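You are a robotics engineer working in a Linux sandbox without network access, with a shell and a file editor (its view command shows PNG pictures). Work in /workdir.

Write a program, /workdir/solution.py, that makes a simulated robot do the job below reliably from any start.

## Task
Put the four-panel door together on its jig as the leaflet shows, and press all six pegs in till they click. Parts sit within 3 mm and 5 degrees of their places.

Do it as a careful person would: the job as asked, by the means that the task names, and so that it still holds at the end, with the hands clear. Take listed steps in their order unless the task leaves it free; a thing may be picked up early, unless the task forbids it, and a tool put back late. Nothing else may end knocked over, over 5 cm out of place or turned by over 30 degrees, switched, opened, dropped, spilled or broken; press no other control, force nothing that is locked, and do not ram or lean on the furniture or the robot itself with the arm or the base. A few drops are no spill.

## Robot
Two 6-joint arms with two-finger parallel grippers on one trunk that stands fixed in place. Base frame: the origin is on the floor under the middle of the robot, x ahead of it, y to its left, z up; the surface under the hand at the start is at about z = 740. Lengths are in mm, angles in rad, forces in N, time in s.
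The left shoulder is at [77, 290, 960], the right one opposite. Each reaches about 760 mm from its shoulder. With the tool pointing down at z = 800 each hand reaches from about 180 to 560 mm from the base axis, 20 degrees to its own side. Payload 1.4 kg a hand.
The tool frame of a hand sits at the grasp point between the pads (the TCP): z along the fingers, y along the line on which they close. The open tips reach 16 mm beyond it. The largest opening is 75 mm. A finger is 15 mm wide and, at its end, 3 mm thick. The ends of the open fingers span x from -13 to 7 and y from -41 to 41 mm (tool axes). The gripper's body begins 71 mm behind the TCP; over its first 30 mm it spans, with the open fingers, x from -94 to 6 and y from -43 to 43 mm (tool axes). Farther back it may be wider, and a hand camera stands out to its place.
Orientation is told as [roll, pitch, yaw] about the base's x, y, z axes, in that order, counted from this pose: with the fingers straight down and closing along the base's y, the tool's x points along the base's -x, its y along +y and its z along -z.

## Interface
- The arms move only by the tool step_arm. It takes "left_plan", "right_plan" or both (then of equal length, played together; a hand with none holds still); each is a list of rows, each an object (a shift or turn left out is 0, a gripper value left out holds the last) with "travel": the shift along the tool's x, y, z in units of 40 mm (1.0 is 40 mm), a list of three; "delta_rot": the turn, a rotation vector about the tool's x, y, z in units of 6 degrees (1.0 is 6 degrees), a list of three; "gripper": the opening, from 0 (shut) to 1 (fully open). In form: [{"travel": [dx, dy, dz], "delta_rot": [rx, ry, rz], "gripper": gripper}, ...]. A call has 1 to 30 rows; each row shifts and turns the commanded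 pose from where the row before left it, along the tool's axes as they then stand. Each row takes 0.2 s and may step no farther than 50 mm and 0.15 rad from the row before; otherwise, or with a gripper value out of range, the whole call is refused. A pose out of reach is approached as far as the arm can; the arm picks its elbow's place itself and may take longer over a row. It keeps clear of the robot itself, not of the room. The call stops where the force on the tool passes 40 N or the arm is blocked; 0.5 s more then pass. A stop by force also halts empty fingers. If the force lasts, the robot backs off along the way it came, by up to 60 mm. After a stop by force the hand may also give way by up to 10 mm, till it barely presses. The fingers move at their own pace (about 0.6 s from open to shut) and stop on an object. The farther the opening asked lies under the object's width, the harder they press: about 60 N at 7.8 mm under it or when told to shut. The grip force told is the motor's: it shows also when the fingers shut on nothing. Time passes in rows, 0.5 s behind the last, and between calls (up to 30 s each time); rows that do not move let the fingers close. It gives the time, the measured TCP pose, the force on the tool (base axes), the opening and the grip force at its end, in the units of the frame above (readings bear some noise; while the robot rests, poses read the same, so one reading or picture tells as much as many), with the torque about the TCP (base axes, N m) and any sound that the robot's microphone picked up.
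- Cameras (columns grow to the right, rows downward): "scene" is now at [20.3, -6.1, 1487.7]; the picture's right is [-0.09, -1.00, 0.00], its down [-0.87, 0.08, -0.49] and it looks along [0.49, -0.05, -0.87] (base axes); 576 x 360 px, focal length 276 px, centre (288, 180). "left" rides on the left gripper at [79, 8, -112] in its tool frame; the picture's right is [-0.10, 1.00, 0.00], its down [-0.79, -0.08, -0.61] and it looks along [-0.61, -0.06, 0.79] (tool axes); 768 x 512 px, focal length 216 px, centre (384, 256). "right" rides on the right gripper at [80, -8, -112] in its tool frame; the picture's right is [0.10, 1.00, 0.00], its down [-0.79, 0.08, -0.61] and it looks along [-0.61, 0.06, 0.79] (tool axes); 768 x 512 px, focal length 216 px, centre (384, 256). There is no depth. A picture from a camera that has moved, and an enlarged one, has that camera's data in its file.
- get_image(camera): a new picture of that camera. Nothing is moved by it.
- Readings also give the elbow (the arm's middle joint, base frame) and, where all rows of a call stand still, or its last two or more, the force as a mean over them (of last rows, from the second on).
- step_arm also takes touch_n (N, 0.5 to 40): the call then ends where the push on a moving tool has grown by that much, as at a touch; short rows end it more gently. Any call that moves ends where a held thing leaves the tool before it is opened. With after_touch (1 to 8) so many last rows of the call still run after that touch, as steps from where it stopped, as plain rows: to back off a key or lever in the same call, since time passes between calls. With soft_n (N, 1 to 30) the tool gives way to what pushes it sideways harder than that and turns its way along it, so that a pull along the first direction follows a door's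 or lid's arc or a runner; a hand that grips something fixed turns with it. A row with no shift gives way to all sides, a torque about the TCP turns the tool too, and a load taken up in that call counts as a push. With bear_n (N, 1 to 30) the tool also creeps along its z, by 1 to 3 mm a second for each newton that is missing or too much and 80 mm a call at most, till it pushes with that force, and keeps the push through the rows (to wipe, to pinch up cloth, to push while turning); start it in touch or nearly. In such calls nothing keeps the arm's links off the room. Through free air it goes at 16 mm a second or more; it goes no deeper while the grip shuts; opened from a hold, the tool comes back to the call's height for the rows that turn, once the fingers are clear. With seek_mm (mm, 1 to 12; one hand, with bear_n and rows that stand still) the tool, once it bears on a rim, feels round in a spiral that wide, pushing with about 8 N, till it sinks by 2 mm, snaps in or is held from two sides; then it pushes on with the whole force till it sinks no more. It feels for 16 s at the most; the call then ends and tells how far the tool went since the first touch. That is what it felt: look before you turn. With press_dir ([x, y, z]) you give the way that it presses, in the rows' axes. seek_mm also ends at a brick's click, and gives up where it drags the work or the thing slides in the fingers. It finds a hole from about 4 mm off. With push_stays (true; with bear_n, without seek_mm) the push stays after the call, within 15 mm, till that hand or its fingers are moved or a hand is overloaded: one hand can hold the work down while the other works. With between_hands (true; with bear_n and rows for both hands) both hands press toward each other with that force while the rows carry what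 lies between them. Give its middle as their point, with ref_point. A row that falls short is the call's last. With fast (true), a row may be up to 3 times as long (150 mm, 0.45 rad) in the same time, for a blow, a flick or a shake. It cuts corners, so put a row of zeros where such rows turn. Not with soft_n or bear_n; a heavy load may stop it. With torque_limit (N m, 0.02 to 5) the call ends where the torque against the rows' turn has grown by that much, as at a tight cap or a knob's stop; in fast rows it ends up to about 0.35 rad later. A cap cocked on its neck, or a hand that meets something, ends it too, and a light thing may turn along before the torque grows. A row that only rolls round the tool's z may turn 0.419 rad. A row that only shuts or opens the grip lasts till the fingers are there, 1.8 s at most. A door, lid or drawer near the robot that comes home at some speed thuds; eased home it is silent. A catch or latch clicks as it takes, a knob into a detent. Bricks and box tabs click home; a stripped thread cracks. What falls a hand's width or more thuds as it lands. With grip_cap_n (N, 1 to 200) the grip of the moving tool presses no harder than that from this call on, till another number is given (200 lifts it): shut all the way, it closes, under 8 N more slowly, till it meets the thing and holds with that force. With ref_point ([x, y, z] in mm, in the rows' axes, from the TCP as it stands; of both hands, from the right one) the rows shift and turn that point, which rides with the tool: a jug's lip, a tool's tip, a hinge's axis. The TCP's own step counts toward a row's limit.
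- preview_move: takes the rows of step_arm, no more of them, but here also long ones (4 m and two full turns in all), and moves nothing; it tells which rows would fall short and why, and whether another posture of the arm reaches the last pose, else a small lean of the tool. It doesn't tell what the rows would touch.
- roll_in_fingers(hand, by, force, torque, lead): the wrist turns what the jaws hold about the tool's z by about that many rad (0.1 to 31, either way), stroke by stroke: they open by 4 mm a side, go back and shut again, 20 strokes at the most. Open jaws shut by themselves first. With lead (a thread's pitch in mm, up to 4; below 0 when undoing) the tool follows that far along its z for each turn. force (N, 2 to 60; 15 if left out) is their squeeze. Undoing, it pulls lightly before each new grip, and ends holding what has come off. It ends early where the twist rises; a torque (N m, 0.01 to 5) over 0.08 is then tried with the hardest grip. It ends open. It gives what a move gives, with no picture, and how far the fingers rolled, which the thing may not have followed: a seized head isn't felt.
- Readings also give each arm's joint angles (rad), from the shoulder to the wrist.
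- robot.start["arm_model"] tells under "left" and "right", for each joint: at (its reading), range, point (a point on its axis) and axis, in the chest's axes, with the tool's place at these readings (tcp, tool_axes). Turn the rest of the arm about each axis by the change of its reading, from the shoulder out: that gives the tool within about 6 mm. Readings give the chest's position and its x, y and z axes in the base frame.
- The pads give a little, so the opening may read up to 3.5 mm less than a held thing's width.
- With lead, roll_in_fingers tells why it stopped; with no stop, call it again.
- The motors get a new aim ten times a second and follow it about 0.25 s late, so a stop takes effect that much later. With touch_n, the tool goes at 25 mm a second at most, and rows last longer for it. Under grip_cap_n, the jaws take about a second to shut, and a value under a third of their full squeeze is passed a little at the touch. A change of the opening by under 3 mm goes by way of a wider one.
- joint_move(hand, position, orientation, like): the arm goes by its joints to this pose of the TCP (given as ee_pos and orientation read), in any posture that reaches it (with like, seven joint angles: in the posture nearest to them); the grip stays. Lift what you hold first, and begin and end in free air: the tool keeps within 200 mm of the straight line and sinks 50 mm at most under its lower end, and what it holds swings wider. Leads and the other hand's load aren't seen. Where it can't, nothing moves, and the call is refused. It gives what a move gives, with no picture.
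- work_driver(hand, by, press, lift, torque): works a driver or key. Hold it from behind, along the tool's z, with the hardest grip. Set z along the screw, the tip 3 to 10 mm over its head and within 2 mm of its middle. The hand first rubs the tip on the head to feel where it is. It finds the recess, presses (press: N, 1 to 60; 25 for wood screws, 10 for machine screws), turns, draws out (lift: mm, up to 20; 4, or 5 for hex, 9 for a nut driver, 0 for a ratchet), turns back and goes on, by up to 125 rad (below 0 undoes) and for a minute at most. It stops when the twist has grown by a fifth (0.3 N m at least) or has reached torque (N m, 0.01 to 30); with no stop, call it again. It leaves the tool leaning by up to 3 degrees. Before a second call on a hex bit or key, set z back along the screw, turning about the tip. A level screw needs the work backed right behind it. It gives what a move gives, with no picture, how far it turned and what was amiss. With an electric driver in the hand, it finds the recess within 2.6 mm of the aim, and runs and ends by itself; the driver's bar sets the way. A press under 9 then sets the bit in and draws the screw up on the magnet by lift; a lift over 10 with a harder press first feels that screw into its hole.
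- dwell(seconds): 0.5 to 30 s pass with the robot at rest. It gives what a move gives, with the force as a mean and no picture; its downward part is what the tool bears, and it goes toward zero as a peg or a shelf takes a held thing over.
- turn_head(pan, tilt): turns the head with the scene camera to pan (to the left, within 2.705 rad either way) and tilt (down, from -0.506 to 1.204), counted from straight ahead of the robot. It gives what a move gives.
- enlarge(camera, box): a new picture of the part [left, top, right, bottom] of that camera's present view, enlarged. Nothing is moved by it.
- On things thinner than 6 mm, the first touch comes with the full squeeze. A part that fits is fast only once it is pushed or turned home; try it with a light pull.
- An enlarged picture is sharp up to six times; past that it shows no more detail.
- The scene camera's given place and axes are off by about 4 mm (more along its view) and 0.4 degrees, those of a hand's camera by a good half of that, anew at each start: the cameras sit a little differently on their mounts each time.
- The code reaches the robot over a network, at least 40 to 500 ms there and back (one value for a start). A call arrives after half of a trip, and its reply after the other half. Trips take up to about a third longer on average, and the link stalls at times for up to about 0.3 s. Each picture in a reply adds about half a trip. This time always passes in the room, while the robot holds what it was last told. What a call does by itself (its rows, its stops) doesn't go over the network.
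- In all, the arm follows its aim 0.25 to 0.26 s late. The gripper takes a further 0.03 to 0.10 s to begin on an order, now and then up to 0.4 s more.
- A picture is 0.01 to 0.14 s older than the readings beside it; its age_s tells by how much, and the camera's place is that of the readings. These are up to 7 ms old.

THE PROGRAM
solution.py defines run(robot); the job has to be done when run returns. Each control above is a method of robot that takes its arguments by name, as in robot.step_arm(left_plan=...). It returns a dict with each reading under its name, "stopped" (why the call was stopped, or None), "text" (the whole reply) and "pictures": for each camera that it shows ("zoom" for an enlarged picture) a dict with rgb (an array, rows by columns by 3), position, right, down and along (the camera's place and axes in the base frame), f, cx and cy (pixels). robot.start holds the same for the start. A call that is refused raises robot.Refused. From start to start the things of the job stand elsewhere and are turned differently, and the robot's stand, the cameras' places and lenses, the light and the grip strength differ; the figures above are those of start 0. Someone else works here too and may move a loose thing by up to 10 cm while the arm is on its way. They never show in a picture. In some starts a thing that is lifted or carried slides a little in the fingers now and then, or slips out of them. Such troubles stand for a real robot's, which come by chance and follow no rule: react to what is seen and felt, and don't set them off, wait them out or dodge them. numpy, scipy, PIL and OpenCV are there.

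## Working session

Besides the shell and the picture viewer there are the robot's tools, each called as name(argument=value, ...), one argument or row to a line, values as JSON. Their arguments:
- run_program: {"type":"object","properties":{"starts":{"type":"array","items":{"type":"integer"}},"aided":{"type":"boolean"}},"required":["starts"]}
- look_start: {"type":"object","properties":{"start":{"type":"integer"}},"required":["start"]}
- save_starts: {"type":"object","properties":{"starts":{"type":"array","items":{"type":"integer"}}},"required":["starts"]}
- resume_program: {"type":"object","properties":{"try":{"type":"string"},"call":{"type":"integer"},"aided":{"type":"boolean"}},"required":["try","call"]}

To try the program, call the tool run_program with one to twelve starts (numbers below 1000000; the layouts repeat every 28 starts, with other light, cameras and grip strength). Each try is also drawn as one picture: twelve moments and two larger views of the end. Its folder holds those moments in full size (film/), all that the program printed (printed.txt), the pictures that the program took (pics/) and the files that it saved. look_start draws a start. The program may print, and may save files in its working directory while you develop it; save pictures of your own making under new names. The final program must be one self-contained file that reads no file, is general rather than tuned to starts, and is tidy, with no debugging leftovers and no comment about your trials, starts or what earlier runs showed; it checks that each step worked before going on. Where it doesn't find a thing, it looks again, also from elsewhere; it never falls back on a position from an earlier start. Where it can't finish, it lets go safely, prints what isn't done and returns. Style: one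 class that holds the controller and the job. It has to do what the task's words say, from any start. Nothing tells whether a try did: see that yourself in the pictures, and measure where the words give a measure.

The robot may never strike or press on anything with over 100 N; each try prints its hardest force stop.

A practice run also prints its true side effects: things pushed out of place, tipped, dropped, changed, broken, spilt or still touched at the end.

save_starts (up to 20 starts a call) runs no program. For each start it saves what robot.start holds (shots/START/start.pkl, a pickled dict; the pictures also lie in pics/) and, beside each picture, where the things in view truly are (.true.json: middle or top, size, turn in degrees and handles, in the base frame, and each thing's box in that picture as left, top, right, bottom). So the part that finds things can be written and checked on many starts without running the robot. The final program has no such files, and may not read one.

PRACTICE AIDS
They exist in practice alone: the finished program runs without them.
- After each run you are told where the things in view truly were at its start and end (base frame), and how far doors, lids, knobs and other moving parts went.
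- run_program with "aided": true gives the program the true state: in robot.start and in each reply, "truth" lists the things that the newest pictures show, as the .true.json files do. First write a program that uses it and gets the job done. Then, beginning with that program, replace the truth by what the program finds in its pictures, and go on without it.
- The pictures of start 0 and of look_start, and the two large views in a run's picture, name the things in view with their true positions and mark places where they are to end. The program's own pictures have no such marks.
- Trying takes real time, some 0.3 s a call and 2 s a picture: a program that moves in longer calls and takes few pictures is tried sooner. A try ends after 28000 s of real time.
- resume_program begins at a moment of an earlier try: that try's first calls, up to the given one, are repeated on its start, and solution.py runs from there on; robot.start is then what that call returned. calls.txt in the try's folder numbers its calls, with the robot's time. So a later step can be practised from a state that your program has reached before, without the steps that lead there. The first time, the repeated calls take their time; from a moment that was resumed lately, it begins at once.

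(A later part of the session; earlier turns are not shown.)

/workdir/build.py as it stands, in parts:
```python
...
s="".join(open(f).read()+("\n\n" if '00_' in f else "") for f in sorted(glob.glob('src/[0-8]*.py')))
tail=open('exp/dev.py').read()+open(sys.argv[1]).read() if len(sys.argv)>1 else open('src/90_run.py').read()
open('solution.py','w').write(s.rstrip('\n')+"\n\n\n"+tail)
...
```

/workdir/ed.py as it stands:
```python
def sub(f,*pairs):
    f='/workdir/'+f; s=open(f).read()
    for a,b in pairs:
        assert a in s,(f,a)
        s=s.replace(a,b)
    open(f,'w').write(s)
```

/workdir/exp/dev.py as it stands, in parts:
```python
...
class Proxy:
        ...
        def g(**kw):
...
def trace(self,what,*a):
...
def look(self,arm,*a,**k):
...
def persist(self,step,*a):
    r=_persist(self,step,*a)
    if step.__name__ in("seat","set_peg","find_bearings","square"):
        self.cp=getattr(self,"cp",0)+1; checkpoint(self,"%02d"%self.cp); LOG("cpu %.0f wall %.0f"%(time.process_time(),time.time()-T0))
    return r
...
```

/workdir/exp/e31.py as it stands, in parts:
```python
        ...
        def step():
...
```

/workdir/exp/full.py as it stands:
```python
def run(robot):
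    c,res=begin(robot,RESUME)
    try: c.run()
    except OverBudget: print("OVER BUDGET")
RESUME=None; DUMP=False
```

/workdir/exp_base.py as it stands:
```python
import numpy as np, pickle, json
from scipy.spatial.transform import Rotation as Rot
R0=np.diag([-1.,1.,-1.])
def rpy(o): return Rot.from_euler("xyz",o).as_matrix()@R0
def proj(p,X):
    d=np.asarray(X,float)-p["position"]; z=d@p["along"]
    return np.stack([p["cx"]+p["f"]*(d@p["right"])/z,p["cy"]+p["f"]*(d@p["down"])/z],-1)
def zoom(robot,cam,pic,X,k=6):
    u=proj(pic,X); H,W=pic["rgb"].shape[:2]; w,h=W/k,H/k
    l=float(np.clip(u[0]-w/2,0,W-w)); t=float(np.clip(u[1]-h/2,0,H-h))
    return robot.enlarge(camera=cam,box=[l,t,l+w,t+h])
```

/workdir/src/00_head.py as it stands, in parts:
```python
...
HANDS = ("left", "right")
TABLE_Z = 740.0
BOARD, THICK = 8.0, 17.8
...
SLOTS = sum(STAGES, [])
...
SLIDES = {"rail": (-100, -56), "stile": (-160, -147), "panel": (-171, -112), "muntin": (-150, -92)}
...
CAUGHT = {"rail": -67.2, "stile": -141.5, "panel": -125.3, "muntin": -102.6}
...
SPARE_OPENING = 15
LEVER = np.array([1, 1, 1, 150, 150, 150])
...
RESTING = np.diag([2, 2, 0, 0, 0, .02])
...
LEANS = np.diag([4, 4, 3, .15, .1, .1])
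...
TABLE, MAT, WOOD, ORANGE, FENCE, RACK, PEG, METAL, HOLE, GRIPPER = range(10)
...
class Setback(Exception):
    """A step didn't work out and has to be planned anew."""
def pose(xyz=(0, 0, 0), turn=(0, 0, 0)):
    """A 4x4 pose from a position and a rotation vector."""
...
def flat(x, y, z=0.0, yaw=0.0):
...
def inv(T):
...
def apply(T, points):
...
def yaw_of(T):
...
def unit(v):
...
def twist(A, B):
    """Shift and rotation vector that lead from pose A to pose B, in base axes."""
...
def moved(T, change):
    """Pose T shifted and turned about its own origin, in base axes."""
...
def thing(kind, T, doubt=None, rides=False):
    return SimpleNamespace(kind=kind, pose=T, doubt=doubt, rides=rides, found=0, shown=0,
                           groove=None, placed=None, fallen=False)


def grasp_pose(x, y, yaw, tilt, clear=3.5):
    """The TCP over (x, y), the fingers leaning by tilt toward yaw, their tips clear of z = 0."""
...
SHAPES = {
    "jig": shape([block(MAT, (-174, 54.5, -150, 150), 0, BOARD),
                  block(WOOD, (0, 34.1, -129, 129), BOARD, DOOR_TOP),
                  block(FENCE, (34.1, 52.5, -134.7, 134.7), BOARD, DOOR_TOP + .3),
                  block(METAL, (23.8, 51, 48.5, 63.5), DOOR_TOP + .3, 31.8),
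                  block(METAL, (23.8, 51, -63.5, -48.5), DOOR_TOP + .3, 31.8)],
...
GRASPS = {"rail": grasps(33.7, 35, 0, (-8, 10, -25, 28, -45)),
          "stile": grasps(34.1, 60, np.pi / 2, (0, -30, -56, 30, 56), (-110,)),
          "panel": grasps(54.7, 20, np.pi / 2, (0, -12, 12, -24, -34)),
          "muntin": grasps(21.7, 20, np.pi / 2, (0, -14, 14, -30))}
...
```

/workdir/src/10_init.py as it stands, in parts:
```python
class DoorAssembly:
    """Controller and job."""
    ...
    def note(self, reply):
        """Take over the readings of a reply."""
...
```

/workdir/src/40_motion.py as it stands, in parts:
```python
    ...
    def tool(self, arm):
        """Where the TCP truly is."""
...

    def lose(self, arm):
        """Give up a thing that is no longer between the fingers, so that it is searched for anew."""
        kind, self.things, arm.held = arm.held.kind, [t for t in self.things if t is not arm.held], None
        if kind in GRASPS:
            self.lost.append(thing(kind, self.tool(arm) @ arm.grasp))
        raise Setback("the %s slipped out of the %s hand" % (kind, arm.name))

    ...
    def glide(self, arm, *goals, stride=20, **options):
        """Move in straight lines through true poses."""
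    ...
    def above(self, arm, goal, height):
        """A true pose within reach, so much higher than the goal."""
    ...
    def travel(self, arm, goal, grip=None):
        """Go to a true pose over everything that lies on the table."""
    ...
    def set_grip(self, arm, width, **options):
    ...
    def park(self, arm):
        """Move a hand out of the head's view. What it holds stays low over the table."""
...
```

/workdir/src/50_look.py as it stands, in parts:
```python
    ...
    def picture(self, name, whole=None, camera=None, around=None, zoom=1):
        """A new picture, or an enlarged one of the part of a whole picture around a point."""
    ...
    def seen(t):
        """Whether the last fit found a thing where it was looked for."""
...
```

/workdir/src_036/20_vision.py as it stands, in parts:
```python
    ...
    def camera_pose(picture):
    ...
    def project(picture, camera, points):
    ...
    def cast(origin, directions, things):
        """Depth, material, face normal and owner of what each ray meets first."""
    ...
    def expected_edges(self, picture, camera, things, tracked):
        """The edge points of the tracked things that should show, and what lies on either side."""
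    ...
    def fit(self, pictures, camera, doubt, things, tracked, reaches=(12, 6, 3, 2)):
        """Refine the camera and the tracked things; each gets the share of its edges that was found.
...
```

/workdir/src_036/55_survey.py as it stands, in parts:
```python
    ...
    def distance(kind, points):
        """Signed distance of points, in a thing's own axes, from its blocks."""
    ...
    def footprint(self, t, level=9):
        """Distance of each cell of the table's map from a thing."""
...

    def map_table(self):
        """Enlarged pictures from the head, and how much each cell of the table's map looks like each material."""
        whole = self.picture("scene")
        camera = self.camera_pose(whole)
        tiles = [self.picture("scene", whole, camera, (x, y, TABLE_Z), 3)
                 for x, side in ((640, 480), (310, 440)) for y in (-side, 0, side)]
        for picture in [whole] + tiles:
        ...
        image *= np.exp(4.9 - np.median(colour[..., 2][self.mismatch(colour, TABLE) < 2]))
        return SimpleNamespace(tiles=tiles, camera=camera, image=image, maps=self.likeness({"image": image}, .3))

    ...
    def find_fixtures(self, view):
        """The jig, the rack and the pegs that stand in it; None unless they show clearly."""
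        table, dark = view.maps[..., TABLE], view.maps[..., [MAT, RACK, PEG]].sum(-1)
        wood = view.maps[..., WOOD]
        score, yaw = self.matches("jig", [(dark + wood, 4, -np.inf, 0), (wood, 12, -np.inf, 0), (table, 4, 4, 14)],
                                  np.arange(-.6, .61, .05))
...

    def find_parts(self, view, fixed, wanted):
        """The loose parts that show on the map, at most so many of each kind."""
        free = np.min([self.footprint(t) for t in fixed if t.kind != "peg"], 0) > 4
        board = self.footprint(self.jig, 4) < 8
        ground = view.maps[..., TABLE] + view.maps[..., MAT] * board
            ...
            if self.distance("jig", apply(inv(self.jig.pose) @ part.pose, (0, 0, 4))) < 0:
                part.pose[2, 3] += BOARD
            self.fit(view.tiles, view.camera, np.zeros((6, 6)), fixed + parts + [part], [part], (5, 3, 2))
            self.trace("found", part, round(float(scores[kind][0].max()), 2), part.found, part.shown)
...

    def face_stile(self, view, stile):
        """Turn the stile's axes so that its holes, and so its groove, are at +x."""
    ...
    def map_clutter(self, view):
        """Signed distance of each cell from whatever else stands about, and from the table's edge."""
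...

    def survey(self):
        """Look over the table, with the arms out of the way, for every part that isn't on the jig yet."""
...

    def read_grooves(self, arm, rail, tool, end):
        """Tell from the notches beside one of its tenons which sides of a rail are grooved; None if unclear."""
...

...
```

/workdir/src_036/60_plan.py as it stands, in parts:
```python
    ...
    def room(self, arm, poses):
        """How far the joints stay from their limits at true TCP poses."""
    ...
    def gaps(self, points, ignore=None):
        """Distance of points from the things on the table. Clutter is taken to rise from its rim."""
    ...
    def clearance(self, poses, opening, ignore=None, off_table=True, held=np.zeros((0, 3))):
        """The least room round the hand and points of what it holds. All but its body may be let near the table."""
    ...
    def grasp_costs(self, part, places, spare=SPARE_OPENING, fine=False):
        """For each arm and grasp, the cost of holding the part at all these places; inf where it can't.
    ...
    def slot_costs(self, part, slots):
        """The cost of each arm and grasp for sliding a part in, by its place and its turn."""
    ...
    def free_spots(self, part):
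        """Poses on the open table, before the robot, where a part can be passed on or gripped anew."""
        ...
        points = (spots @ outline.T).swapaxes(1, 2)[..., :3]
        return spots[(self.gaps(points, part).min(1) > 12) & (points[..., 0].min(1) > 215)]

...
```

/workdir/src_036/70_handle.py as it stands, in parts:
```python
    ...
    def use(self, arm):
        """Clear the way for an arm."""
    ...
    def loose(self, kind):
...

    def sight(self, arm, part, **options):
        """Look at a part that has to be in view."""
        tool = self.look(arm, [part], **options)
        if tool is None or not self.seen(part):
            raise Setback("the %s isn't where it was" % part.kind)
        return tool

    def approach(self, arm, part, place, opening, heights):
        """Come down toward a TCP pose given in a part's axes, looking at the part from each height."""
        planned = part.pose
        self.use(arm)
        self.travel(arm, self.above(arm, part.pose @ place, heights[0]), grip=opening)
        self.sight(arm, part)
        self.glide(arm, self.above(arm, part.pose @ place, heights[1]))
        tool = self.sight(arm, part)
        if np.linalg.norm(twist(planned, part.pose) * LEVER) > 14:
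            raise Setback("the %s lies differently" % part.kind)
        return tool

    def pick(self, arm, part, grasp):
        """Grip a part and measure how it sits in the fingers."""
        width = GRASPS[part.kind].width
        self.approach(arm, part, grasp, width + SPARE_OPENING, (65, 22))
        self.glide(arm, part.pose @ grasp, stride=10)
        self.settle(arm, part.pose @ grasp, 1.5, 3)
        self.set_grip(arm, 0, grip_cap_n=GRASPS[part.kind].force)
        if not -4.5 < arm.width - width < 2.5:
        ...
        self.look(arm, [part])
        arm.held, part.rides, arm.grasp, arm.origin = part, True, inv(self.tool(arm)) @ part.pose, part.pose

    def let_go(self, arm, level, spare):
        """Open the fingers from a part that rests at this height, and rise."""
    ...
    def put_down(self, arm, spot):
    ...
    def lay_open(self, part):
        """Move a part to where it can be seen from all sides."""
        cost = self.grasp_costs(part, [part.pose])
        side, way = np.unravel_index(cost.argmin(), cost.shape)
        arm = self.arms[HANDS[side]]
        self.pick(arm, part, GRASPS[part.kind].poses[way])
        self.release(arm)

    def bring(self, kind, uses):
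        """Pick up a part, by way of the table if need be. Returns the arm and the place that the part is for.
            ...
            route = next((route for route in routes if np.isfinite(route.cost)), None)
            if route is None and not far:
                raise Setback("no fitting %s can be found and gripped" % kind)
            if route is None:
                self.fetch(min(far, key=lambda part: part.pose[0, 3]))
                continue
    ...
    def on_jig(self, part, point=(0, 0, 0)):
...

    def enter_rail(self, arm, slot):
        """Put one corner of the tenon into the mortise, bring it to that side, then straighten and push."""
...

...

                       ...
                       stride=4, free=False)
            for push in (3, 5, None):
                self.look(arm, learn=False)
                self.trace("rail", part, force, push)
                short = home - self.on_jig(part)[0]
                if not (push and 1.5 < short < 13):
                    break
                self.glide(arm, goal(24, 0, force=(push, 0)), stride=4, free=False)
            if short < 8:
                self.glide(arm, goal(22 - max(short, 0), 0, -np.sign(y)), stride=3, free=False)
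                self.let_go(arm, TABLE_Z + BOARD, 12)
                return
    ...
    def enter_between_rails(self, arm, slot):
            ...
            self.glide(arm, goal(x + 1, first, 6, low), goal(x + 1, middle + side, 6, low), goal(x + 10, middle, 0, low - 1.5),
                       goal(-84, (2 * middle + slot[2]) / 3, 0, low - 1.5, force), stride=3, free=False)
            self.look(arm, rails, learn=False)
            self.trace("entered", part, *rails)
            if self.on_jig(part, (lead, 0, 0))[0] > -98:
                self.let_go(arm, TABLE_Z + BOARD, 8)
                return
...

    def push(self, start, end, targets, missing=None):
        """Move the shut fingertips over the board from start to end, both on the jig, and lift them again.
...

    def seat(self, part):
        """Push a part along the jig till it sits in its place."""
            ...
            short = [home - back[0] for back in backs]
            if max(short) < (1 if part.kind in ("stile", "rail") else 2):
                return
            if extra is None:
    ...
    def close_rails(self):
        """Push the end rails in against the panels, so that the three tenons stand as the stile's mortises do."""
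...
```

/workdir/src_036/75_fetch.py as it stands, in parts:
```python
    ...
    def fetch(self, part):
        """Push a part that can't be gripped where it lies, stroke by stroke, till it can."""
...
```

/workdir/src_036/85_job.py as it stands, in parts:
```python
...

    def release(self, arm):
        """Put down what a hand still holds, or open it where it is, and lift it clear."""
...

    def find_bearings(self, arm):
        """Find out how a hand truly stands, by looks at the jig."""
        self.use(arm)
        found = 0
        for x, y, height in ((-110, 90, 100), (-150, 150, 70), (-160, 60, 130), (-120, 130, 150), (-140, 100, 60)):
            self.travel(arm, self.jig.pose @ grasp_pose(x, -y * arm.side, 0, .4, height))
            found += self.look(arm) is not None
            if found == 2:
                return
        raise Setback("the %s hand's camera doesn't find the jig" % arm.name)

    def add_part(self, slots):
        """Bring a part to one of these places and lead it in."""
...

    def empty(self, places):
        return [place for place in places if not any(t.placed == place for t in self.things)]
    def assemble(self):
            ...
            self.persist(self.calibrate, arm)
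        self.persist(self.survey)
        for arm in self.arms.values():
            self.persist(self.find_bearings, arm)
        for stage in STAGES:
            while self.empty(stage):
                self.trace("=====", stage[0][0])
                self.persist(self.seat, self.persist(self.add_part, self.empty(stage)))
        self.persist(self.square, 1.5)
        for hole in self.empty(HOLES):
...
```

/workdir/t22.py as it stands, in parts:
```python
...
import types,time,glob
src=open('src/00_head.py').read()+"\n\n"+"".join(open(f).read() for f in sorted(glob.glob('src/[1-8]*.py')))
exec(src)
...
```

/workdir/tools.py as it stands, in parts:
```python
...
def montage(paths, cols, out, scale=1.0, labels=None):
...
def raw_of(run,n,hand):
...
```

```bash
cd /workdir; cat > /tmp/e.py <<'EOF'
import sys; sys.path.insert(0,'/workdir')
from ed import sub
s=open('/workdir/src/55_survey.py').read()
a=s.index('    def survey(self):'); b=s.index('    def read_grooves')
new='''    def ground(self, points, things):
        """The height of what lies under each of these points."""
        sky = points.mean(0) + (0, 0, 3e4)
        return sky[2] + self.cast(sky, points - sky, things)[0] * (points - sky)[:, 2]

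    def rested(self, kind, x, y, yaw, things):
        """The pose in which a part, let down level, comes to rest on these things."""
        points = SHAPES[kind].edges[:, :3]
        least = self.ground(apply(flat(x, y, TABLE_Z, yaw), points), things) - points[:, 2]
        z, dx, dy = linprog((1, 0, 0), -np.c_[np.ones(len(points)), points[:, :2]], -least, bounds=(None, None)).x
        return flat(x, y, z, yaw) @ pose(turn=np.arctan([dy, -dx, 0]))

    def search(self, view, lost, things):
        """Find a part about where it was lost, though it may lean or lie on these things; None if it doesn't show."""
        middle = np.r_[lost.pose[:2, 3], TABLE_Z + THICK]
        pictures = [self.picture("scene", view.whole, view.camera, middle, 3 if lost.kind == "stile" else 4)]
        near = [thing(t.kind, t.pose, RESTING) for t in things if np.linalg.norm(t.pose[:3, 3] - middle) < 380]

        def explained(extra, tracked, reaches):
            self.fit(pictures, view.camera, np.zeros((6, 6)), near + extra, tracked, reaches)
            for t in tracked:
                t.doubt = None
            return sum(t.found for t in tracked)

        before, best, most = explained([], near, (5, 3, 2)), None, 20
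        spread = np.linspace(0, 1, 300)[:, None] ** .7 * (40, 40, .6)
        for x, y, yaw in np.random.default_rng(self.surveys).normal((*middle[:2], yaw_of(lost.pose)), spread):
            part = thing(lost.kind, self.rested(lost.kind, x, y, yaw, near), LEANS * (2, 2, .5, 1, 1, 2))
            if explained([part], [part], (5, 3, 2)) > max(most, .6 * part.shown):
                gain = explained([part], near + [part], (2,)) - before
                if gain > max(most, .5 * part.shown):
                    best, most = part, gain
                    if gain > .85 * part.shown:
                        break
        self.trace("searched", lost, best, most, best and (best.found, best.shown))
        if best:
            best.fallen = apply(best.pose, SHAPES[best.kind].corners)[:, 2].max() > TABLE_Z + THICK + 5
            best.pose = best.pose if best.fallen else flat(*best.pose[:2, 3], TABLE_Z, yaw_of(best.pose))
            best.doubt = LEANS / 2 if best.fallen else RESTING
        return best

    def place_fixtures(self, view):
        """Take note of where the jig and the rack stand. If one has moved, so has all that is on it."""
        found = self.find_fixtures(view)
        if not self.things and not found:
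            raise Setback("the jig and the peg rack can't be made out")
        self.things = self.things or found
        self.jig, rack = self.things[:2]
        loads = [t for t in self.things if t.placed], [t for t in self.loose("peg") if self.apart(t, rack) < 0 and not t.rides]
        for old, new, load in zip(self.things, found or (), loads):
            T = new.pose @ flat(0, 0, 0, np.pi * (new.pose[:3, 0] @ old.pose[:3, 0] < 0))
            if np.linalg.norm(twist(old.pose, T) * LEVER) > 8:
                self.trace("MOVED", old.kind, twist(old.pose, T) * (1, 1, 1, 57, 57, 57))
                for t in load + [old]:
                    t.pose = T @ inv(old.pose) @ t.pose
                for arm in self.arms.values():
                    arm.oriented &= old is rack

    def missing(self, kind):
        return sum(slot[0] == kind for slot in SLOTS) - sum(t.kind == kind for t in self.things)

    def survey(self):
        """Look over the table, with the arms out of the way, for every part that isn't on the jig yet.

        A part that may be hidden under a held or a fallen one is taken to lie where it lay.
        """
        for arm in self.arms.values():
            if not arm.parked:
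                self.park(arm)
        self.note(self.robot.turn_head(pan=.12 * np.sin(2 * self.surveys), tilt=1.0 - .06 * np.sin(1.3 * self.surveys)))
        self.surveys += 1
        view = self.map_table()
        self.place_fixtures(view)
        for arm in self.arms.values():
            if arm.held:
                arm.held.pose = self.tool(arm) @ arm.grasp
        covers = self.lost + [t for t in self.things if t.rides or t.fallen]
        known = [t for kind in GRASPS for t in self.loose(kind) if all(self.apart(t, cover) > 60 for cover in covers)]
        self.things, fresh = self.without(*known), []
        for part in self.find_parts(view):
            same = [t for t in known if t.kind == part.kind and np.linalg.norm(t.pose[:3, 3] - part.pose[:3, 3]) < 6
                    and abs(np.sin(yaw_of(t.pose) - yaw_of(part.pose))) < .06]
            self.things += same[:1] or [part]
            fresh += [part] * (not same)
        for lost in self.lost:
            doubtful = [t for t in fresh if t.kind == lost.kind and min(self.apart(t, other) for other in self.without(t)) < 5]
            if doubtful or self.missing(lost.kind):
                doubtful = doubtful[:1] * (not self.missing(lost.kind))
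                part = self.search(view, (doubtful + [lost])[0], self.without(*doubtful))
                if part:
                    self.things, fresh = self.without(*doubtful) + [part], fresh + [part]
        self.lost = [lost for lost in self.lost if self.missing(lost.kind)]
        for part in fresh:
            if part.kind == "stile":
                self.face_stile(view, part)
        self.clutter = self.map_clutter(view)

'''
open('/workdir/src/55_survey.py','w').write(s[:a]+new+s[b:])
sub('src/55_survey.py',
('''    def map_table(self):''','''    def apart(self, a, b):
        """How far two things are from each other, as seen from above."""
        local = apply(inv(flat(*b.pose[:2, 3], 0, yaw_of(b.pose))) @ a.pose, SHAPES[a.kind].edges[:, :3])
        local[:, 2] = 7
        return self.distance(b.kind, local).min()

    def without(self, *things):
        return [t for t in self.things if not any(t is other for other in things)]

    def map_table(self):'''),
('SimpleNamespace(tiles=tiles, camera','SimpleNamespace(whole=whole, tiles=tiles, camera'),
('''        wood = view.maps[..., WOOD]
''','''        wood = view.maps[..., WOOD] + view.maps[..., ORANGE]
'''),
('''    def find_parts(self, view, fixed, wanted):
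        """The loose parts that show on the map, at most so many of each kind."""
        free = np.min([self.footprint(t) for t in fixed if t.kind != "peg"], 0) > 4
''','''    def find_parts(self, view):
        """The missing parts that show on the map, lying flat on the table or the jig's board."""
        fixed, wanted = [t for t in self.things if not t.rides], {kind: self.missing(kind) for kind in GRASPS}
        free = np.min([self.footprint(t, 14 if t is self.jig else 9) for t in fixed if t.kind != "peg"], 0) > 4
'''),
('''                part.pose[2, 3] += BOARD
''','''                part.pose[2, 3], part.fallen = TABLE_Z + BOARD, True
'''))
sub('src/40_motion.py',
('''    def lose(self, arm):
        """Give up a thing that is no longer between the fingers, so that it is searched for anew."""
        kind, self.things, arm.held = arm.held.kind, [t for t in self.things if t is not arm.held], None
        if kind in GRASPS:
            self.lost.append(thing(kind, self.tool(arm) @ arm.grasp))
        raise Setback("the %s slipped out of the %s hand" % (kind, arm.name))''',
'''    def forget(self, part):
        """Give up what is known of a thing, so that the next survey searches for it."""
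        self.things = self.without(part)
        if part.kind in GRASPS:
            self.lost.append(part)

    def lose(self, arm):
        """Take note that a thing is no longer between the fingers."""
        part, arm.held = arm.held, None
        part.pose = self.tool(arm) @ arm.grasp
        self.trace("lost", part)
        self.forget(part)
        raise Setback("the %s slipped out of the %s hand" % (part.kind, arm.name))'''))
EOF
python3 /tmp/e.py
```

```text
(no output)
```

```bash
cd /workdir; cat > /tmp/e.py <<'EOF'
import sys; sys.path.insert(0,'/workdir')
from ed import sub
def between(f,a,b,new):
    f='/workdir/'+f; s=open(f).read(); i=s.index(a); j=s.index(b,i) if b else len(s); open(f,'w').write(s[:i]+new+s[j:])
between('src/70_handle.py','    def sight(','    def pick(','''    def sight(self, arm, part, **options):
        """Look at a part that has to be in view."""
        tool = self.look(arm, [part], **options)
        if tool is None or not self.seen(part):
            if part.kind != "peg":
                self.forget(part)
            raise Setback("the %s isn't where it was" % part.kind)
        return tool

    def approach(self, arm, part, place, opening, heights):
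        """Come down toward a TCP pose given in a part's axes, looking at the part from each height."""
        self.use(arm)
        self.travel(arm, self.above(arm, part.pose @ place, heights[0]), grip=opening)
        self.sight(arm, part)
        planned = None
        for _ in range(3):
            goal = part.pose @ place
            if self.room(arm, goal) < .01 or self.clearance(goal[None], opening, part)[0] < 0:
                break
            if planned is not None and np.linalg.norm(twist(planned, goal) * LEVER) < 10:
                return tool
            self.glide(arm, self.above(arm, goal, heights[1]))
            planned, tool = goal, self.sight(arm, part)
        raise Setback("the %s lies differently" % part.kind)

''')
sub('src/70_handle.py',
('''        arm.held, part.rides, arm.grasp, arm.origin = part, True, inv(self.tool(arm)) @ part.pose, part.pose
''','''        arm.held, arm.grasp, arm.origin = part, inv(self.tool(arm)) @ part.pose, part.pose
        part.rides, part.fallen, part.doubt = True, False, RESTING
'''),
('''        cost = self.grasp_costs(part, [part.pose])
        side, way''','''        cost = self.grasp_costs(part, [part.pose])
        if not np.isfinite(cost.min()):
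            return self.nudge(part) if part.fallen else self.fetch(part)
        side, way'''),
('''            if route is None and not far:
''','''            if route is None and not far:
                for part in handy:
                    part.groove = None
'''),
('''    def enter_rail(self''','''    def caught(self, part, slot):
        """Whether a part lies in line with its place, and so far in that it can be pushed home."""
        T = inv(self.jig.pose) @ part.pose
        x, y, z = T[:3, 3]
        return CAUGHT[part.kind] < x < slot[1] + 5 and abs(y - slot[2]) < 10 and z < BOARD + 6 and abs(T[1, 0]) < .12

    def enter_rail(self'''),
('''            for push in (3, 5, None):
                self.look(arm, learn=False)
                self.trace("rail", part, force, push)
                short = home - self.on_jig(part)[0]
                if not (push and 1.5 < short < 13):
                    break
                self.glide(arm, goal(24, 0, force=(push, 0)), stride=4, free=False)
            if short < 8:
                self.glide(arm, goal(22 - max(short, 0), 0, -np.sign(y)), stride=3, free=False)
''','''            self.look(arm, learn=False)
            self.trace("rail", part, force)
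            if 10 < home - self.on_jig(part)[0] < 14:
                self.glide(arm, goal(22, 0, force=(3, 0)), stride=4, free=False)
                self.look(arm, learn=False)
                self.trace("rail again", part)
            if self.caught(part, slot):
                self.glide(arm, goal(22 - max(home - self.on_jig(part)[0], 0), 0, -np.sign(y)), stride=3, free=False)
'''),
('''                       goal(-84, (2 * middle + slot[2]) / 3, 0, low - 1.5, force), stride=3, free=False)
            self.look(arm, rails, learn=False)
            self.trace("entered", part, *rails)
            if self.on_jig(part, (lead, 0, 0))[0] > -98:
''','''                       goal(x + 17, middle, 0, low - 1.5, force), stride=3, free=False)
            self.look(arm, rails, learn=False)
            self.trace("between", part, *rails)
            if self.on_jig(part, (lead, 0, 0))[0] > x + 5:
                self.glide(arm, goal(-84, (2 * middle + slot[2]) / 3, 0, low - 1.5, force), stride=3, free=False)
                self.look(arm, rails, learn=False)
                self.trace("entered", part, *rails)
            if self.caught(part, slot):
'''))
between('src/70_handle.py','    def push(self','    def seat(','''    def push_stance(self, start, end, level):
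        """The cost, the arm and the first TCP pose of the best way to move the shut fingertips over the jig."""
        way = np.r_[end - start, 0]
        poses = np.array([grasp_pose(0, 0, np.arctan2(way[1], way[0]) + turn, tilt, 4 + level)
                          for turn in (np.pi / 2, -np.pi / 2) for tilt in np.arange(-.3, .65, .1)])
        poses[:, :2, 3] = start - 12 * poses[:, :2, 2]
        poses, ends = self.jig.pose @ poses, self.jig.pose @ pose(way) @ poses
        awkward = 4 / np.clip(self.clearance(poses, 0), .1, 6) + 4 * (np.tile(np.arange(-.3, .65, .1), 2) - .2) ** 2
        cost = np.array([awkward + .15 / np.clip(self.room(arm, np.array([poses, ends])).min(0), 1e-3, .3) + 2 * arm.parked
                         for arm in self.arms.values()])
        side, k = np.unravel_index(cost.argmin(), cost.shape)
        return cost.min(), self.arms[HANDS[side]], poses[k]

    def push(self, start, end, targets, missing=None, level=BOARD):
        """Move the shut fingertips from start to end, both in the jig's axes, and lift them again.

        With missing, a function that tells how far the work has yet to go, they creep on till it is there.
        """
        start, end = np.array(start, float), np.array(end, float)
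        cost, arm, first = self.push_stance(start, end, level)
        ahead = unit(end - start)

        def tips(at, z=0):
            return moved(first, self.jig.pose[:3, :3] @ np.r_[at - start, z])

        self.trace("push", arm.name, first[:3, 2], cost)
        self.use(arm)
        self.travel(arm, tips(start, 22), grip=0)
        self.look(arm, targets)
        self.glide(arm, tips(start), stride=10)
        self.glide(arm, tips(end), stride=4, free=False)
        for _ in range(10 if missing else 0):
            self.look(arm, targets, learn=False)
            self.trace("creep", end, missing(), *targets)
            if missing() < .4 or not all(self.seen(t) for t in targets):
                break
            end = end + ahead * np.clip(.7 * missing(), .8, 1.5)
            self.glide(arm, tips(end), free=False)
        self.glide(arm, tips(end - 12 * ahead), tips(end - 12 * ahead, 35), stride=10, free=False)
        return arm

    def nudge(self, part):
        """Push a fallen part off what it leans on, the way that leaves it lowest and most level."""
        others, yaw, options = self.without(part), yaw_of(part.pose), []
        outline = apply(part.pose, SHAPES[part.kind].edges[:, :3])
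        for angle, length in itertools.product(yaw + np.arange(8) * np.pi / 4, (25, 50)):
            axes = flat(*part.pose[:2, 3], TABLE_Z, angle)
            local = apply(inv(axes), outline)
            met = local[abs(local[:, 1]) < 5]
            rear, top = met[:, 0].min(), met[met[:, 0] < met[:, 0].min() + 12, 2].max()
            lane = apply(axes, [(x, y, 0) for x in np.arange(rear - 17, rear + length, 3) for y in (-8, 0, 8)])
            level = self.ground(lane, others).max() - TABLE_Z
            rests = [self.rested(part.kind, *apply(axes, (x, 0, 0))[:2], yaw, others) for x in np.linspace(0, length, 5)]
            heights = np.array([T[2, 3] for T in rests]) - TABLE_Z
            if level < top - 6 and np.diff(heights).max() < 2:
                start, end = apply(inv(self.jig.pose) @ axes, [(rear - 12, 0, 0), (rear + length - 3, 0, 0)])[:, :2]
                cost = self.push_stance(start, end, level)[0] + heights[-1] / 4 + 30 * np.linalg.norm(rests[-1][2, :2]) + length / 50
                options.append((cost, start, end, level, rests[-1]))
        cost, start, end, level, rest = min(options, key=lambda option: option[0], default=[np.inf] * 5)
        self.trace("nudge", cost, start, end, level)
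        if cost > 40:
            raise Setback("the fallen %s can neither be gripped nor pushed" % part.kind)
        self.push(start, end, [part], level=level)
        part.pose = rest
        self.forget(part)
        self.survey()

''')
between('src/85_job.py','    def release(','    def find_bearings(','''    def withdraw(self, arm):
        """Slide a held part back out of the door. One that is caught in its place, or sticks, is let go there."""
        part = arm.held
        self.look(arm, learn=False)
        slot = next((slot for slot in self.empty(SLOTS) if slot[0] == part.kind and self.caught(part, slot)), None)
        out = SLIDES[part.kind][0]
        if slot is None and self.on_jig(part)[0] > out:
            self.glide(arm, moved(self.tool(arm), self.jig.pose[:3, 0] * (out - self.on_jig(part)[0])), stride=5, free=False)
            self.look(arm, learn=False)
        self.trace("withdrawn", part, slot)
        if self.on_jig(part)[0] > out + 12:
            arm.grasp = arm.grasp @ flat(0, 0, 0, np.pi * (part.pose[:3, 0] @ self.jig.pose[:3, 0] < 0))
            part.placed, part.fallen = slot, slot is None
            self.let_go(arm, TABLE_Z + BOARD, 8)

    def release(self, arm):
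        """Put down what a hand still holds, or open it where it is, and lift it clear."""
        part = arm.held
        if part and arm.width < 2.5:
            self.lose(arm)
        if part is None:
            self.set_grip(arm, min(arm.width + 10, 75))
            return self.glide(arm, self.above(arm, self.tool(arm), 30), stride=10, free=False)
        part.pose = self.tool(arm) @ arm.grasp
        T = inv(self.jig.pose) @ part.pose
        if part.kind != "peg" and T[2, 3] < BOARD + 12 and -175 < T[0, 3] < 0 and abs(T[1, 3]) < 135 and abs(T[1, 0]) < .2:
            self.withdraw(arm)
        if arm.held:
            spots = self.free_spots(part)
            poses = spots @ inv(arm.grasp)
            cost = .15 / np.clip(self.room(arm, poses), 1e-3, .3) + np.hypot(spots[:, 0, 3] - 350, spots[:, 1, 3]) / 200
            cost += 20 * (self.clearance(poses, arm.width + SPARE_OPENING, part, False) < 3)
            self.put_down(arm, spots[cost.argmin()] if cost.min() < 20 else arm.origin)

    def take_stock(self):
        """Free the hands, look over the table, and find out how the hands stand if that isn't known."""
        for arm in self.arms.values():
            keeps_peg = arm.held and arm.held.kind == "peg" and arm.width > 2.5
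            if (arm.held or not arm.parked) and not keeps_peg:
                self.release(arm)
        self.survey()
        for arm in self.arms.values():
            if not arm.oriented:
                self.find_bearings(arm)

    def persist(self, step, *arguments):
        """Do a step. After each setback, take stock and try again."""
        for attempt in range(10):
            try:
                if attempt:
                    self.take_stock()
                return step(*arguments)
            except Setback as setback:
                self.trace("SETBACK", setback)
                reason = str(setback)
                print("Setback:", reason)
        raise Setback(reason)

''')
sub('src/85_job.py',
('''        found = 0
''','''        found, arm.looks = 0, []
'''),
('''            if found == 2:
''','''            arm.oriented = found == 2
            if arm.oriented:
'''))
between('src/85_job.py','    def add_part(','    def empty(','''    def clear_work(self):
        """Take away the loose parts that lie on the jig, just before it, or on other things."""
        work = thing("room to work", self.jig.pose)
        for _ in range(6):
            parts = [t for kind in GRASPS for t in self.loose(kind) if t.fallen or self.apart(t, work) < 0]
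            if not parts:
                return
            self.trace("clearing", *parts)
            self.lay_open(max(parts, key=lambda t: t.pose[2, 3]))
        raise Setback("the jig can't be cleared")

    def add_part(self, stage):
        """Bring a part to one of the empty places of a stage and lead it in."""
        kind, slots = stage[0][0], self.empty(stage)
        if any(self.missing(other) for other in GRASPS) and self.lost and self.surveys % 3:
            raise Setback("a %s is lost from sight" % self.lost[0].kind)
        self.clear_work()
        if not all(t.seated for t in self.things if t.placed) or not slots:
            return
        if kind == "stile":
            self.close_rails()
        arm, slot = self.bring(kind, lambda part: self.slot_costs(part, slots))
        part = arm.held
        {"rail": self.enter_rail, "stile": self.enter_stile}.get(kind, self.enter_between_rails)(arm, slot)
        part.placed = slot
        if kind == "rail":
            self.look(arm, [part])

''')
sub('src/85_job.py',
('''        self.persist(self.survey)
        for arm in self.arms.values():
            self.persist(self.find_bearings, arm)
''','''        self.persist(self.take_stock)
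'''),
('''                self.persist(self.seat, self.persist(self.add_part, self.empty(stage)))
''','''                self.persist(self.add_part, stage)
                for part in [t for t in self.things if t.placed and not t.seated]:
                    self.persist(self.seat, part)
'''))
sub('src/00_head.py',('placed=None, fallen=False','placed=None, seated=False, fallen=False'))
sub('src/70_handle.py',('''            if max(short) < (1 if part.kind in ("stile", "rail") else 2):
''','''            part.seated = max(short) < (1 if part.kind in ("stile", "rail") else 2)
            if part.seated:
'''))
sub('src/60_plan.py',('''        return spots[(self.gaps(points, part).min(1) > 12) & (points[..., 0].min(1) > 215)]''',
'''        aside = self.distance("room to work", apply(inv(self.jig.pose), points)).min(1) > 0
        return spots[aside & (self.gaps(points, part).min(1) > 12) & (points[..., 0].min(1) > 215)]'''))
sub('exp/dev.py',('("seat","set_peg","find_bearings","square")','("seat","set_peg","take_stock","square")'))
EOF
python3 /tmp/e.py && python3 build.py exp/full.py && echo ok
```

```text
ok
```

```bash
cd /workdir; cat > /tmp/e.py <<'EOF'
import sys; sys.path.insert(0,'/workdir')
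from ed import sub
sub('src/85_job.py',
('''        if any(self.missing(other) for other in GRASPS) and self.lost and self.surveys % 3:
            raise Setback("a %s is lost from sight" % self.lost[0].kind)
''',''),
('''        self.survey()
        for arm in self.arms.values():
            if not arm.oriented''','''        for _ in range(3):
            self.survey()
            if not any(self.missing(kind) for kind in GRASPS):
                break
        for arm in self.arms.values():
            if not arm.oriented'''))
EOF
python3 /tmp/e.py && python3 build.py exp/full.py; ls runs/036_start135/pics | grep -v json | awk -F_ '{print $1"_"$2}' | tail -42 | tr '\n' ' '; ls runs/036_start135/cp*; grep checkpoint runs/036_start135/log.txt; cat runs/036_start135/pics/$(ls runs/036_start135/pics | grep zoom.json | tail -1); sed -n 1,30p t22.py
```

```text
422_left.png 428_left.png 434_scene.png 435_zoom.png 436_zoom.png 437_zoom.png 438_zoom.png 439_zoom.png 440_zoom.png 442_left.png 447_scene.png 448_zoom.png 449_zoom.png 450_zoom.png 451_zoom.png 452_zoom.png 453_zoom.png 455_left.png 460_scene.png 461_zoom.png 462_zoom.png 463_zoom.png 464_zoom.png 465_zoom.png 466_zoom.png 468_left.png 473_scene.png 474_zoom.png 475_zoom.png 476_zoom.png 477_zoom.png 478_zoom.png 479_zoom.png 481_left.png 486_scene.png 487_zoom.png 488_zoom.png 489_zoom.png 490_zoom.png 491_zoom.png 492_zoom.png 494_left.png runs/036_start135/cp_01.pkl
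runs/036_start135/cp_02.pkl
runs/036_start135/cp_03.pkl
runs/036_start135/cp_04.pkl
runs/036_start135/cp_05.pkl
runs/036_start135/cp_06.pkl
runs/036_start135/cp_07.pkl
runs/036_start135/cp_08.pkl
[22] checkpoint 01 t=42
[27] checkpoint 02 t=57
[70] checkpoint 03 t=131
[97] checkpoint 04 t=173
[145] checkpoint 05 t=252
[186] checkpoint 06 t=323
[212] checkpoint 07 t=372
[238] checkpoint 08 t=425
{"position": [27.6, 4.9, 1495.9], "right": [0.0667, -0.9978, 0.0], "down": [-0.8074, -0.054, -0.5876], "along": [0.5862, 0.0392, -0.8092], "f": 877.0, "cx": 746.4, "cy": -32.7, "age_s": 0.03}import sys; sys.path.insert(0,'.')
from tools import *
import types,time,glob
src=open('src/00_head.py').read()+"\n\n"+"".join(open(f).read() for f in sorted(glob.glob('src/[1-8]*.py')))
exec(src)
np.set_printoptions(precision=1,suppress=True,linewidth=200)
def controller(s):
    f=[f for f in sorted(glob.glob('runs/03[123]_start*/cp_01.pkl')) if int(f.split('start')[1].split('/')[0])%28==s%28]
    if not f: return None
    n,start,st=pickle.load(open(f[0],'rb'))
    c=DoorAssembly(SimpleNamespace(start=start)); c.trace=lambda *a:None
    for k in('things','jig','clutter'): setattr(c,k,st[k])
    return c
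if __name__=='__main__':
  rng=np.random.default_rng(0)
  for s in map(int,sys.argv[1:]):
    c=controller(s)
    if c is None: continue
    for kind in('rail','panel','panel','muntin','panel','stile'):
      for _ in range({'rail':3,'panel':1,'muntin':2,'stile':1}[kind]+(kind=='panel' and not c.loose('muntin'))):
            p=min(c.loose(kind),key=lambda t:(c.grasp_costs(t,[t.pose]).min(),t.pose[0,3]))
            if not np.isfinite(c.grasp_costs(p,[p.pose]).min()):
                tr=[]; c.trace=lambda *a:tr.append(a[1:]); t0=time.time(); ch=c.best_chart(p); t1=time.time()-t0; charts=list(tr)
                path=[(*p.pose[:2,3].round().tolist(),round(np.degrees(yaw_of(p.pose))))]
                pu=c.pusher(kind,GRASPS['stile'].poses[-1] if ch.rake else None)
                try:
                    for k in range(16):
                        _,h,T=c.best_stroke(ch,pu,p); d=twist(p.pose,T); m=np.linalg.norm(d[:2])+30*abs(d[5])
                        p.pose=moved(T,np.r_[rng.normal(size=2)*m*.08,0,0,0,rng.normal()*m*.003]); path.append((*p.pose[:2,3].round().tolist(),round(np.degrees(yaw_of(p.pose)))))
                        if c.grasp_costs(p,[p.pose]).min()<4.5+k/2: break
```

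```bash
cd /workdir; cat > off.py <<'EOF'
# offline controller from a checkpoint
import sys; sys.path.insert(0,'/workdir')
from tools import *
import types,time,glob
src=open('/workdir/src/00_head.py').read()+"\n\n"+"".join(open(f).read() for f in sorted(glob.glob('/workdir/src/[1-8]*.py')))
exec(compile(src,'offsrc','exec'))
np.set_printoptions(precision=1,suppress=True,linewidth=200)
def P6(T,ref=None):
    if ref is not None: T=inv(ref)@T
    e=Rotation.from_matrix(T[:3,:3]).as_euler("xyz",degrees=True)
    return "(%.1f %.1f %.1f | %.1f %.1f %.1f)"%(*T[:3,3],*e)
def ctrl(f,quiet=False):
    n,start,st=pickle.load(open(f,'rb'))
    c=DoorAssembly(SimpleNamespace(start=start)); 
    for k,v in st.items(): setattr(c,k,v)
    for t in c.things:
        t.fallen=getattr(t,'fallen',False); t.seated=getattr(t,'seated',bool(t.placed))
    for a in c.arms.values(): a.oriented=True
    c.trace=(lambda *a:None) if quiet else lambda what,*a:print(what,*[x.kind[:2]+P6(x.pose,c.jig.pose) if hasattr(x,'kind') else x for x in a])
    return c
def feed(c,run,n):
    """scene pictures from pics/n_scene.png on"""
    def pic(name,whole=None,camera=None,around=None,zoom=1):
        if whole is None: p=load(f'{run}/pics/{n:03d}_scene.png')
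        else:
            ps=[load(f) for k in range(1,9) for f in glob.glob(f'{run}/pics/{n+k:03d}_zoom.png')]
            ps=[p for p in ps if np.allclose(p['along'],whole['along'],atol=1e-3)]
            p=min(ps,key=lambda p:np.linalg.norm((c.project(p,camera,around)-(288,180))/(288,180))+abs(p['f']/whole['f']-zoom)*.05); p['zoom']=p['f']/whole['f']
        p['image']=p['rgb'].astype(np.float32)*c.gains[name]; return p
    c.picture=pic; c.robot.turn_head=lambda **k:None; c.note=lambda r:None
    for a in c.arms.values(): a.parked=True
def show(c,p,cam,things,out,s=2):
    im=cv2.resize(p['rgb'][:,:,::-1].copy(),None,fx=s,fy=s,interpolation=cv2.INTER_CUBIC)
    e=c.expected_edges(p,cam,c.things,things)
    for u in e.pixel: cv2.circle(im,(int(u[0]*s*16-8),int(u[1]*s*16-8)),12,(0,255,0),-1,cv2.LINE_AA,4)
    cv2.imwrite(out,im)
EOF
cat > t33.py <<'EOF'
from off import *
c=ctrl('runs/036_start135/cp_08.pkl'); feed(c,'runs/036_start135',434)
mu=c.loose('muntin'); print([P6(t.pose,c.jig.pose) for t in mu])
m=mu[0]; m.pose=c.jig.pose@flat(85,130,80,1.2); c.forget(m)
t=time.time(); c.survey(); print(time.time()-t,c.lost)
for t in c.things: print(t.kind,P6(t.pose,c.jig.pose),t.placed,t.fallen)
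f=[t for t in c.things if t.fallen]
w=c.picture('scene'); cam=c.camera_pose(w); p=c.picture('scene',w,cam,f[0].pose[:3,3],3); show(c,p,cam,f,'/tmp/a.png',2)
print(c.grasp_costs(f[0],[f[0].pose]).min())
EOF
python3 t33.py
```

```text
['(112.9 44.6 0.0 | 0.0 0.0 32.2)']
found st(-189.4 430.0 0.0 | 0.0 0.0 95.3) 0.95 174 216
found pa(89.7 -454.7 0.0 | 0.0 0.0 175.3) 0.94 106 106
found pa(77.2 -283.1 0.0 | 0.0 0.0 156.1) 0.88 172 172
found mu(95.5 118.5 0.0 | 0.0 0.0 52.7) 0.81 61 84
searched mu(95.5 118.5 0.0 | 0.0 0.0 52.7) mu(99.5 116.4 -0.2 | 14.1 -3.0 60.7) 71 (58, 68)
16.453190088272095 []
jig (0.0 0.0 0.0 | 0.0 0.0 0.0) None False
rack (-59.0 -195.1 0.0 | 0.0 0.0 179.9) None False
peg (28.8 -195.7 4.0 | 0.0 0.0 179.7) None False
peg (-6.9 -194.1 4.0 | 0.0 0.0 179.7) None False
peg (-42.7 -193.9 4.0 | 0.0 0.0 179.7) None False
peg (-78.5 -193.9 4.0 | 0.0 0.0 179.7) None False
peg (-114.4 -193.8 4.0 | 0.0 0.0 179.7) None False
peg (-150.4 -193.8 4.0 | 0.0 0.0 179.7) None False
rail (-56.5 -114.4 8.0 | 0.0 0.0 1.9) ('rail', -55.7, -112.0) False
rail (-56.6 0.0 8.0 | 0.0 0.0 0.6) ('rail', -55.7, 0) False
rail (-57.4 116.8 8.0 | 0.0 0.0 -3.8) ('rail', -55.7, 112.0) False
panel (-22.4 -46.1 8.0 | 0.0 0.0 0.2) ('panel', -22.7, -56) False
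panel (-22.7 57.1 8.0 | 0.0 0.0 0.1) ('panel', -22.7, 56) False
muntin (-54.5 -57.4 8.0 | 0.0 0.0 -0.1) ('muntin', -55.7, -56) False
stile (-189.4 430.0 0.0 | 0.0 0.0 -84.7) None False
panel (88.2 -451.5 0.0 | 0.0 0.0 175.3) None False
panel (76.4 -281.5 0.0 | 0.0 0.0 155.9) None False
muntin (99.5 116.4 -0.2 | 14.1 -3.0 60.7) None True
4.283173736275327
```

```bash
cd /workdir; python3 -c "
from tools import *
a=cv2.imread('/tmp/a.png'); g=np.argwhere((a[...,1]>240)&(a[...,0]<40)); r,c=g.mean(0).astype(int)
b=cv2.imread(raw_of('runs/036_start135',403,'left'))
montage([cv2.resize(a[max(r-110,0):r+110,max(c-150,0):c+150],None,fx=2,fy=2),cv2.resize(b[60:280,200:500],None,fx=2,fy=2)],2,'/tmp/b.png')"
```

```text
(no output)
```

View /tmp/b.png

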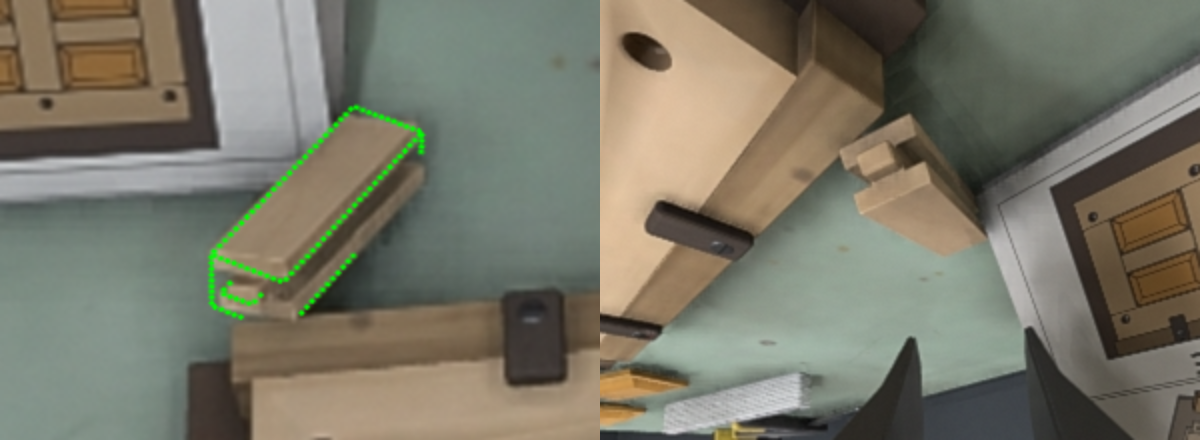

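```bash
cd /workdir; cat > /tmp/e.py <<'EOF'
import sys; sys.path.insert(0,'/workdir')
from ed import sub
sub('src/55_survey.py',
('''    def search(self, view''','''    def lean_on(self, part, things, eye):
        """Move a part along the line of sight, which a picture leaves open, till it just touches what is under it."""
        shifts = np.arange(-15, 40)[:, None] * unit(eye - part.pose[:3, 3])
        points = apply(part.pose, SHAPES[part.kind].edges[::2, :3]) + shifts[:, None]
        gaps = [points[..., 2] - TABLE_Z] + [self.distance(t.kind, apply(inv(t.pose), points)) for t in things]
        part.pose = moved(part.pose, shifts[np.argmax(np.min(gaps, (0, 2)) > -1.5)])

    def search(self, view'''),
('''                gain = explained(''','''                self.lean_on(part, near, view.camera[:3, 3])
                gain = explained('''))
EOF
python3 /tmp/e.py; python3 t33.py | grep -v '^peg\|^rail'
```

```text
['(112.9 44.6 0.0 | 0.0 0.0 32.2)']
found st(-189.4 430.0 0.0 | 0.0 0.0 95.3) 0.95 174 216
found pa(89.7 -454.7 0.0 | 0.0 0.0 175.3) 0.94 106 106
found pa(77.2 -283.1 0.0 | 0.0 0.0 156.1) 0.88 172 172
found mu(95.5 118.5 0.0 | 0.0 0.0 52.7) 0.81 61 84
searched mu(95.5 118.5 0.0 | 0.0 0.0 52.7) mu(91.7 115.1 8.8 | 14.1 -3.0 60.7) 89 (76, 86)
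15.753117799758911 []
jig (0.0 0.0 0.0 | 0.0 0.0 0.0) None False
rack (-59.0 -195.1 0.0 | 0.0 0.0 179.9) None False
panel (-22.4 -46.1 8.0 | 0.0 0.0 0.2) ('panel', -22.7, -56) False
panel (-22.7 57.1 8.0 | 0.0 0.0 0.1) ('panel', -22.7, 56) False
muntin (-54.5 -57.4 8.0 | 0.0 0.0 -0.1) ('muntin', -55.7, -56) False
stile (-189.4 430.0 0.0 | 0.0 0.0 -84.7) None False
panel (88.2 -451.5 0.0 | 0.0 0.0 175.3) None False
panel (76.4 -281.5 0.0 | 0.0 0.0 155.9) None False
muntin (91.7 115.1 8.8 | 14.1 -3.0 60.7) None True
4.093534666668932
```

```bash
cd /workdir; cat > t34.py <<'EOF'
from off import *
rng=np.random.default_rng(int(sys.argv[1])); res=[]
class Done(Exception): pass
for f in rng.permutation(glob.glob('runs/036_start1[12][0479]/cp_0[2-9].pkl')+glob.glob('runs/036_start1[12][0479]/cp_11.pkl'))[:14]:
    c=ctrl(f,True)
    kind=next(s[0] for s in c.empty(SLOTS))
    p=c.loose(kind)[0]
    for _ in range(6):
        x,y=apply(c.jig.pose,(rng.uniform(-200,70),rng.uniform(-230,180),0))[:2]; yaw=rng.normal()*.5
        p.pose=c.rested(kind,x,y,yaw,c.without(p)); p.fallen=True; out=''; first=P6(p.pose,c.jig.pose)
        for k in range(4):
            if np.isfinite(c.grasp_costs(p,[p.pose]).min()): out+='G'; break
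            tr=[]; c.trace=lambda *a:tr.append(a); c.push=lambda *a,**k:None; c.forget=lambda t:None; c.survey=lambda:None
            try: c.nudge(p); out+='n%d'%tr[0][1]
            except Setback: out+='X%.0f'%tr[0][1]; break
        res.append(out)
        if out!='G': print(f[-18:-4],kind,first,out,P6(p.pose,c.jig.pose))
print(len(res),'G',res.count('G'),'X',sum('G' not in r for r in res))
EOF
time python3 t34.py 0
```

```text
start120/cp_07 muntin (40.2 153.0 21.2 | 18.4 47.2 51.1) n8G (6.1 189.6 17.8 | 0.0 0.0 43.0)
start114/cp_11 stile (36.7 -206.0 7.6 | 0.0 24.0 -36.9) n2G (43.7 -255.5 -0.0 | -0.0 0.0 -36.9)
start129/cp_09 panel (54.4 -80.3 24.1 | -28.5 15.6 -67.6) n19G (76.6 -125.1 15.2 | -16.8 19.0 -66.4)
start129/cp_09 panel (57.7 -25.0 23.3 | 10.5 40.7 19.9) n17n19n24n20 (77.9 32.8 12.0 | 13.8 17.3 18.1)
start120/cp_04 rail (62.6 134.9 13.0 | -37.8 0.0 -16.6) n11G (76.9 182.8 10.6 | 6.7 9.1 -16.1)
start120/cp_04 rail (49.4 -120.9 24.1 | -4.7 21.3 -31.5) n11G (43.1 -96.7 26.1 | 0.0 0.0 -30.6)
start120/cp_04 rail (-5.8 -223.4 7.8 | 24.0 0.3 -1.9) n18n18n5G (94.1 -226.9 0.0 | 0.0 0.0 -2.0)
start114/cp_03 rail (-139.0 -178.9 18.5 | -47.7 0.0 3.3) n28n29n29n35 (-114.1 -177.5 18.5 | -47.7 0.0 3.3)
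start114/cp_07 muntin (-101.4 -197.8 26.1 | 0.0 45.1 -8.3) n9G (-108.6 -247.2 7.6 | 11.2 0.0 -8.3)
start114/cp_07 muntin (63.6 88.0 18.0 | -18.3 33.3 -20.7) n28Xinf (70.2 112.2 13.4 | -6.5 42.7 -17.7)
start127/cp_04 rail (-114.7 -155.1 5.9 | 18.3 -0.4 1.5) n11G (-164.7 -156.4 5.1 | 10.8 -2.0 1.3)
start127/cp_04 rail (-133.3 -172.1 10.4 | -22.8 -3.5 -5.0) X51 (-133.3 -172.1 10.4 | -22.8 -3.5 -5.0)
start127/cp_04 rail (-7.1 -161.5 11.9 | -10.0 -1.0 -5.5) n12n12G (42.7 -166.4 11.6 | -12.1 0.0 -5.6)
start120/cp_08 muntin (45.8 0.2 26.1 | 0.0 0.0 -13.5) n5n4n4X45 (76.7 -22.3 -0.0 | -0.0 0.0 -13.5)
start120/cp_05 panel (47.1 -177.8 22.5 | -0.0 47.0 -15.9) n11n9n2n3 (102.6 -241.1 0.0 | -0.0 0.0 -15.9)
start129/cp_07 muntin (60.0 98.4 21.4 | -29.0 0.0 -89.4) n13G (59.5 148.4 5.3 | -4.7 -11.7 -88.9)
start129/cp_07 muntin (46.7 -203.2 20.6 | 28.2 0.0 50.0) n4G (14.6 -241.5 -0.0 | -0.0 0.0 50.0)
start129/cp_07 muntin (36.9 -194.4 25.8 | -0.0 44.4 -26.8) n11G (14.4 -239.0 8.2 | 11.0 4.7 -26.4)
start127/cp_02 rail (30.0 -173.0 27.1 | -40.0 13.0 -45.2) n6G (32.0 -198.0 15.2 | 0.0 0.0 -40.4)
84 G 65 X 6
real	0m45.090s
user	1m3.993s
sys	0m0.538s
```

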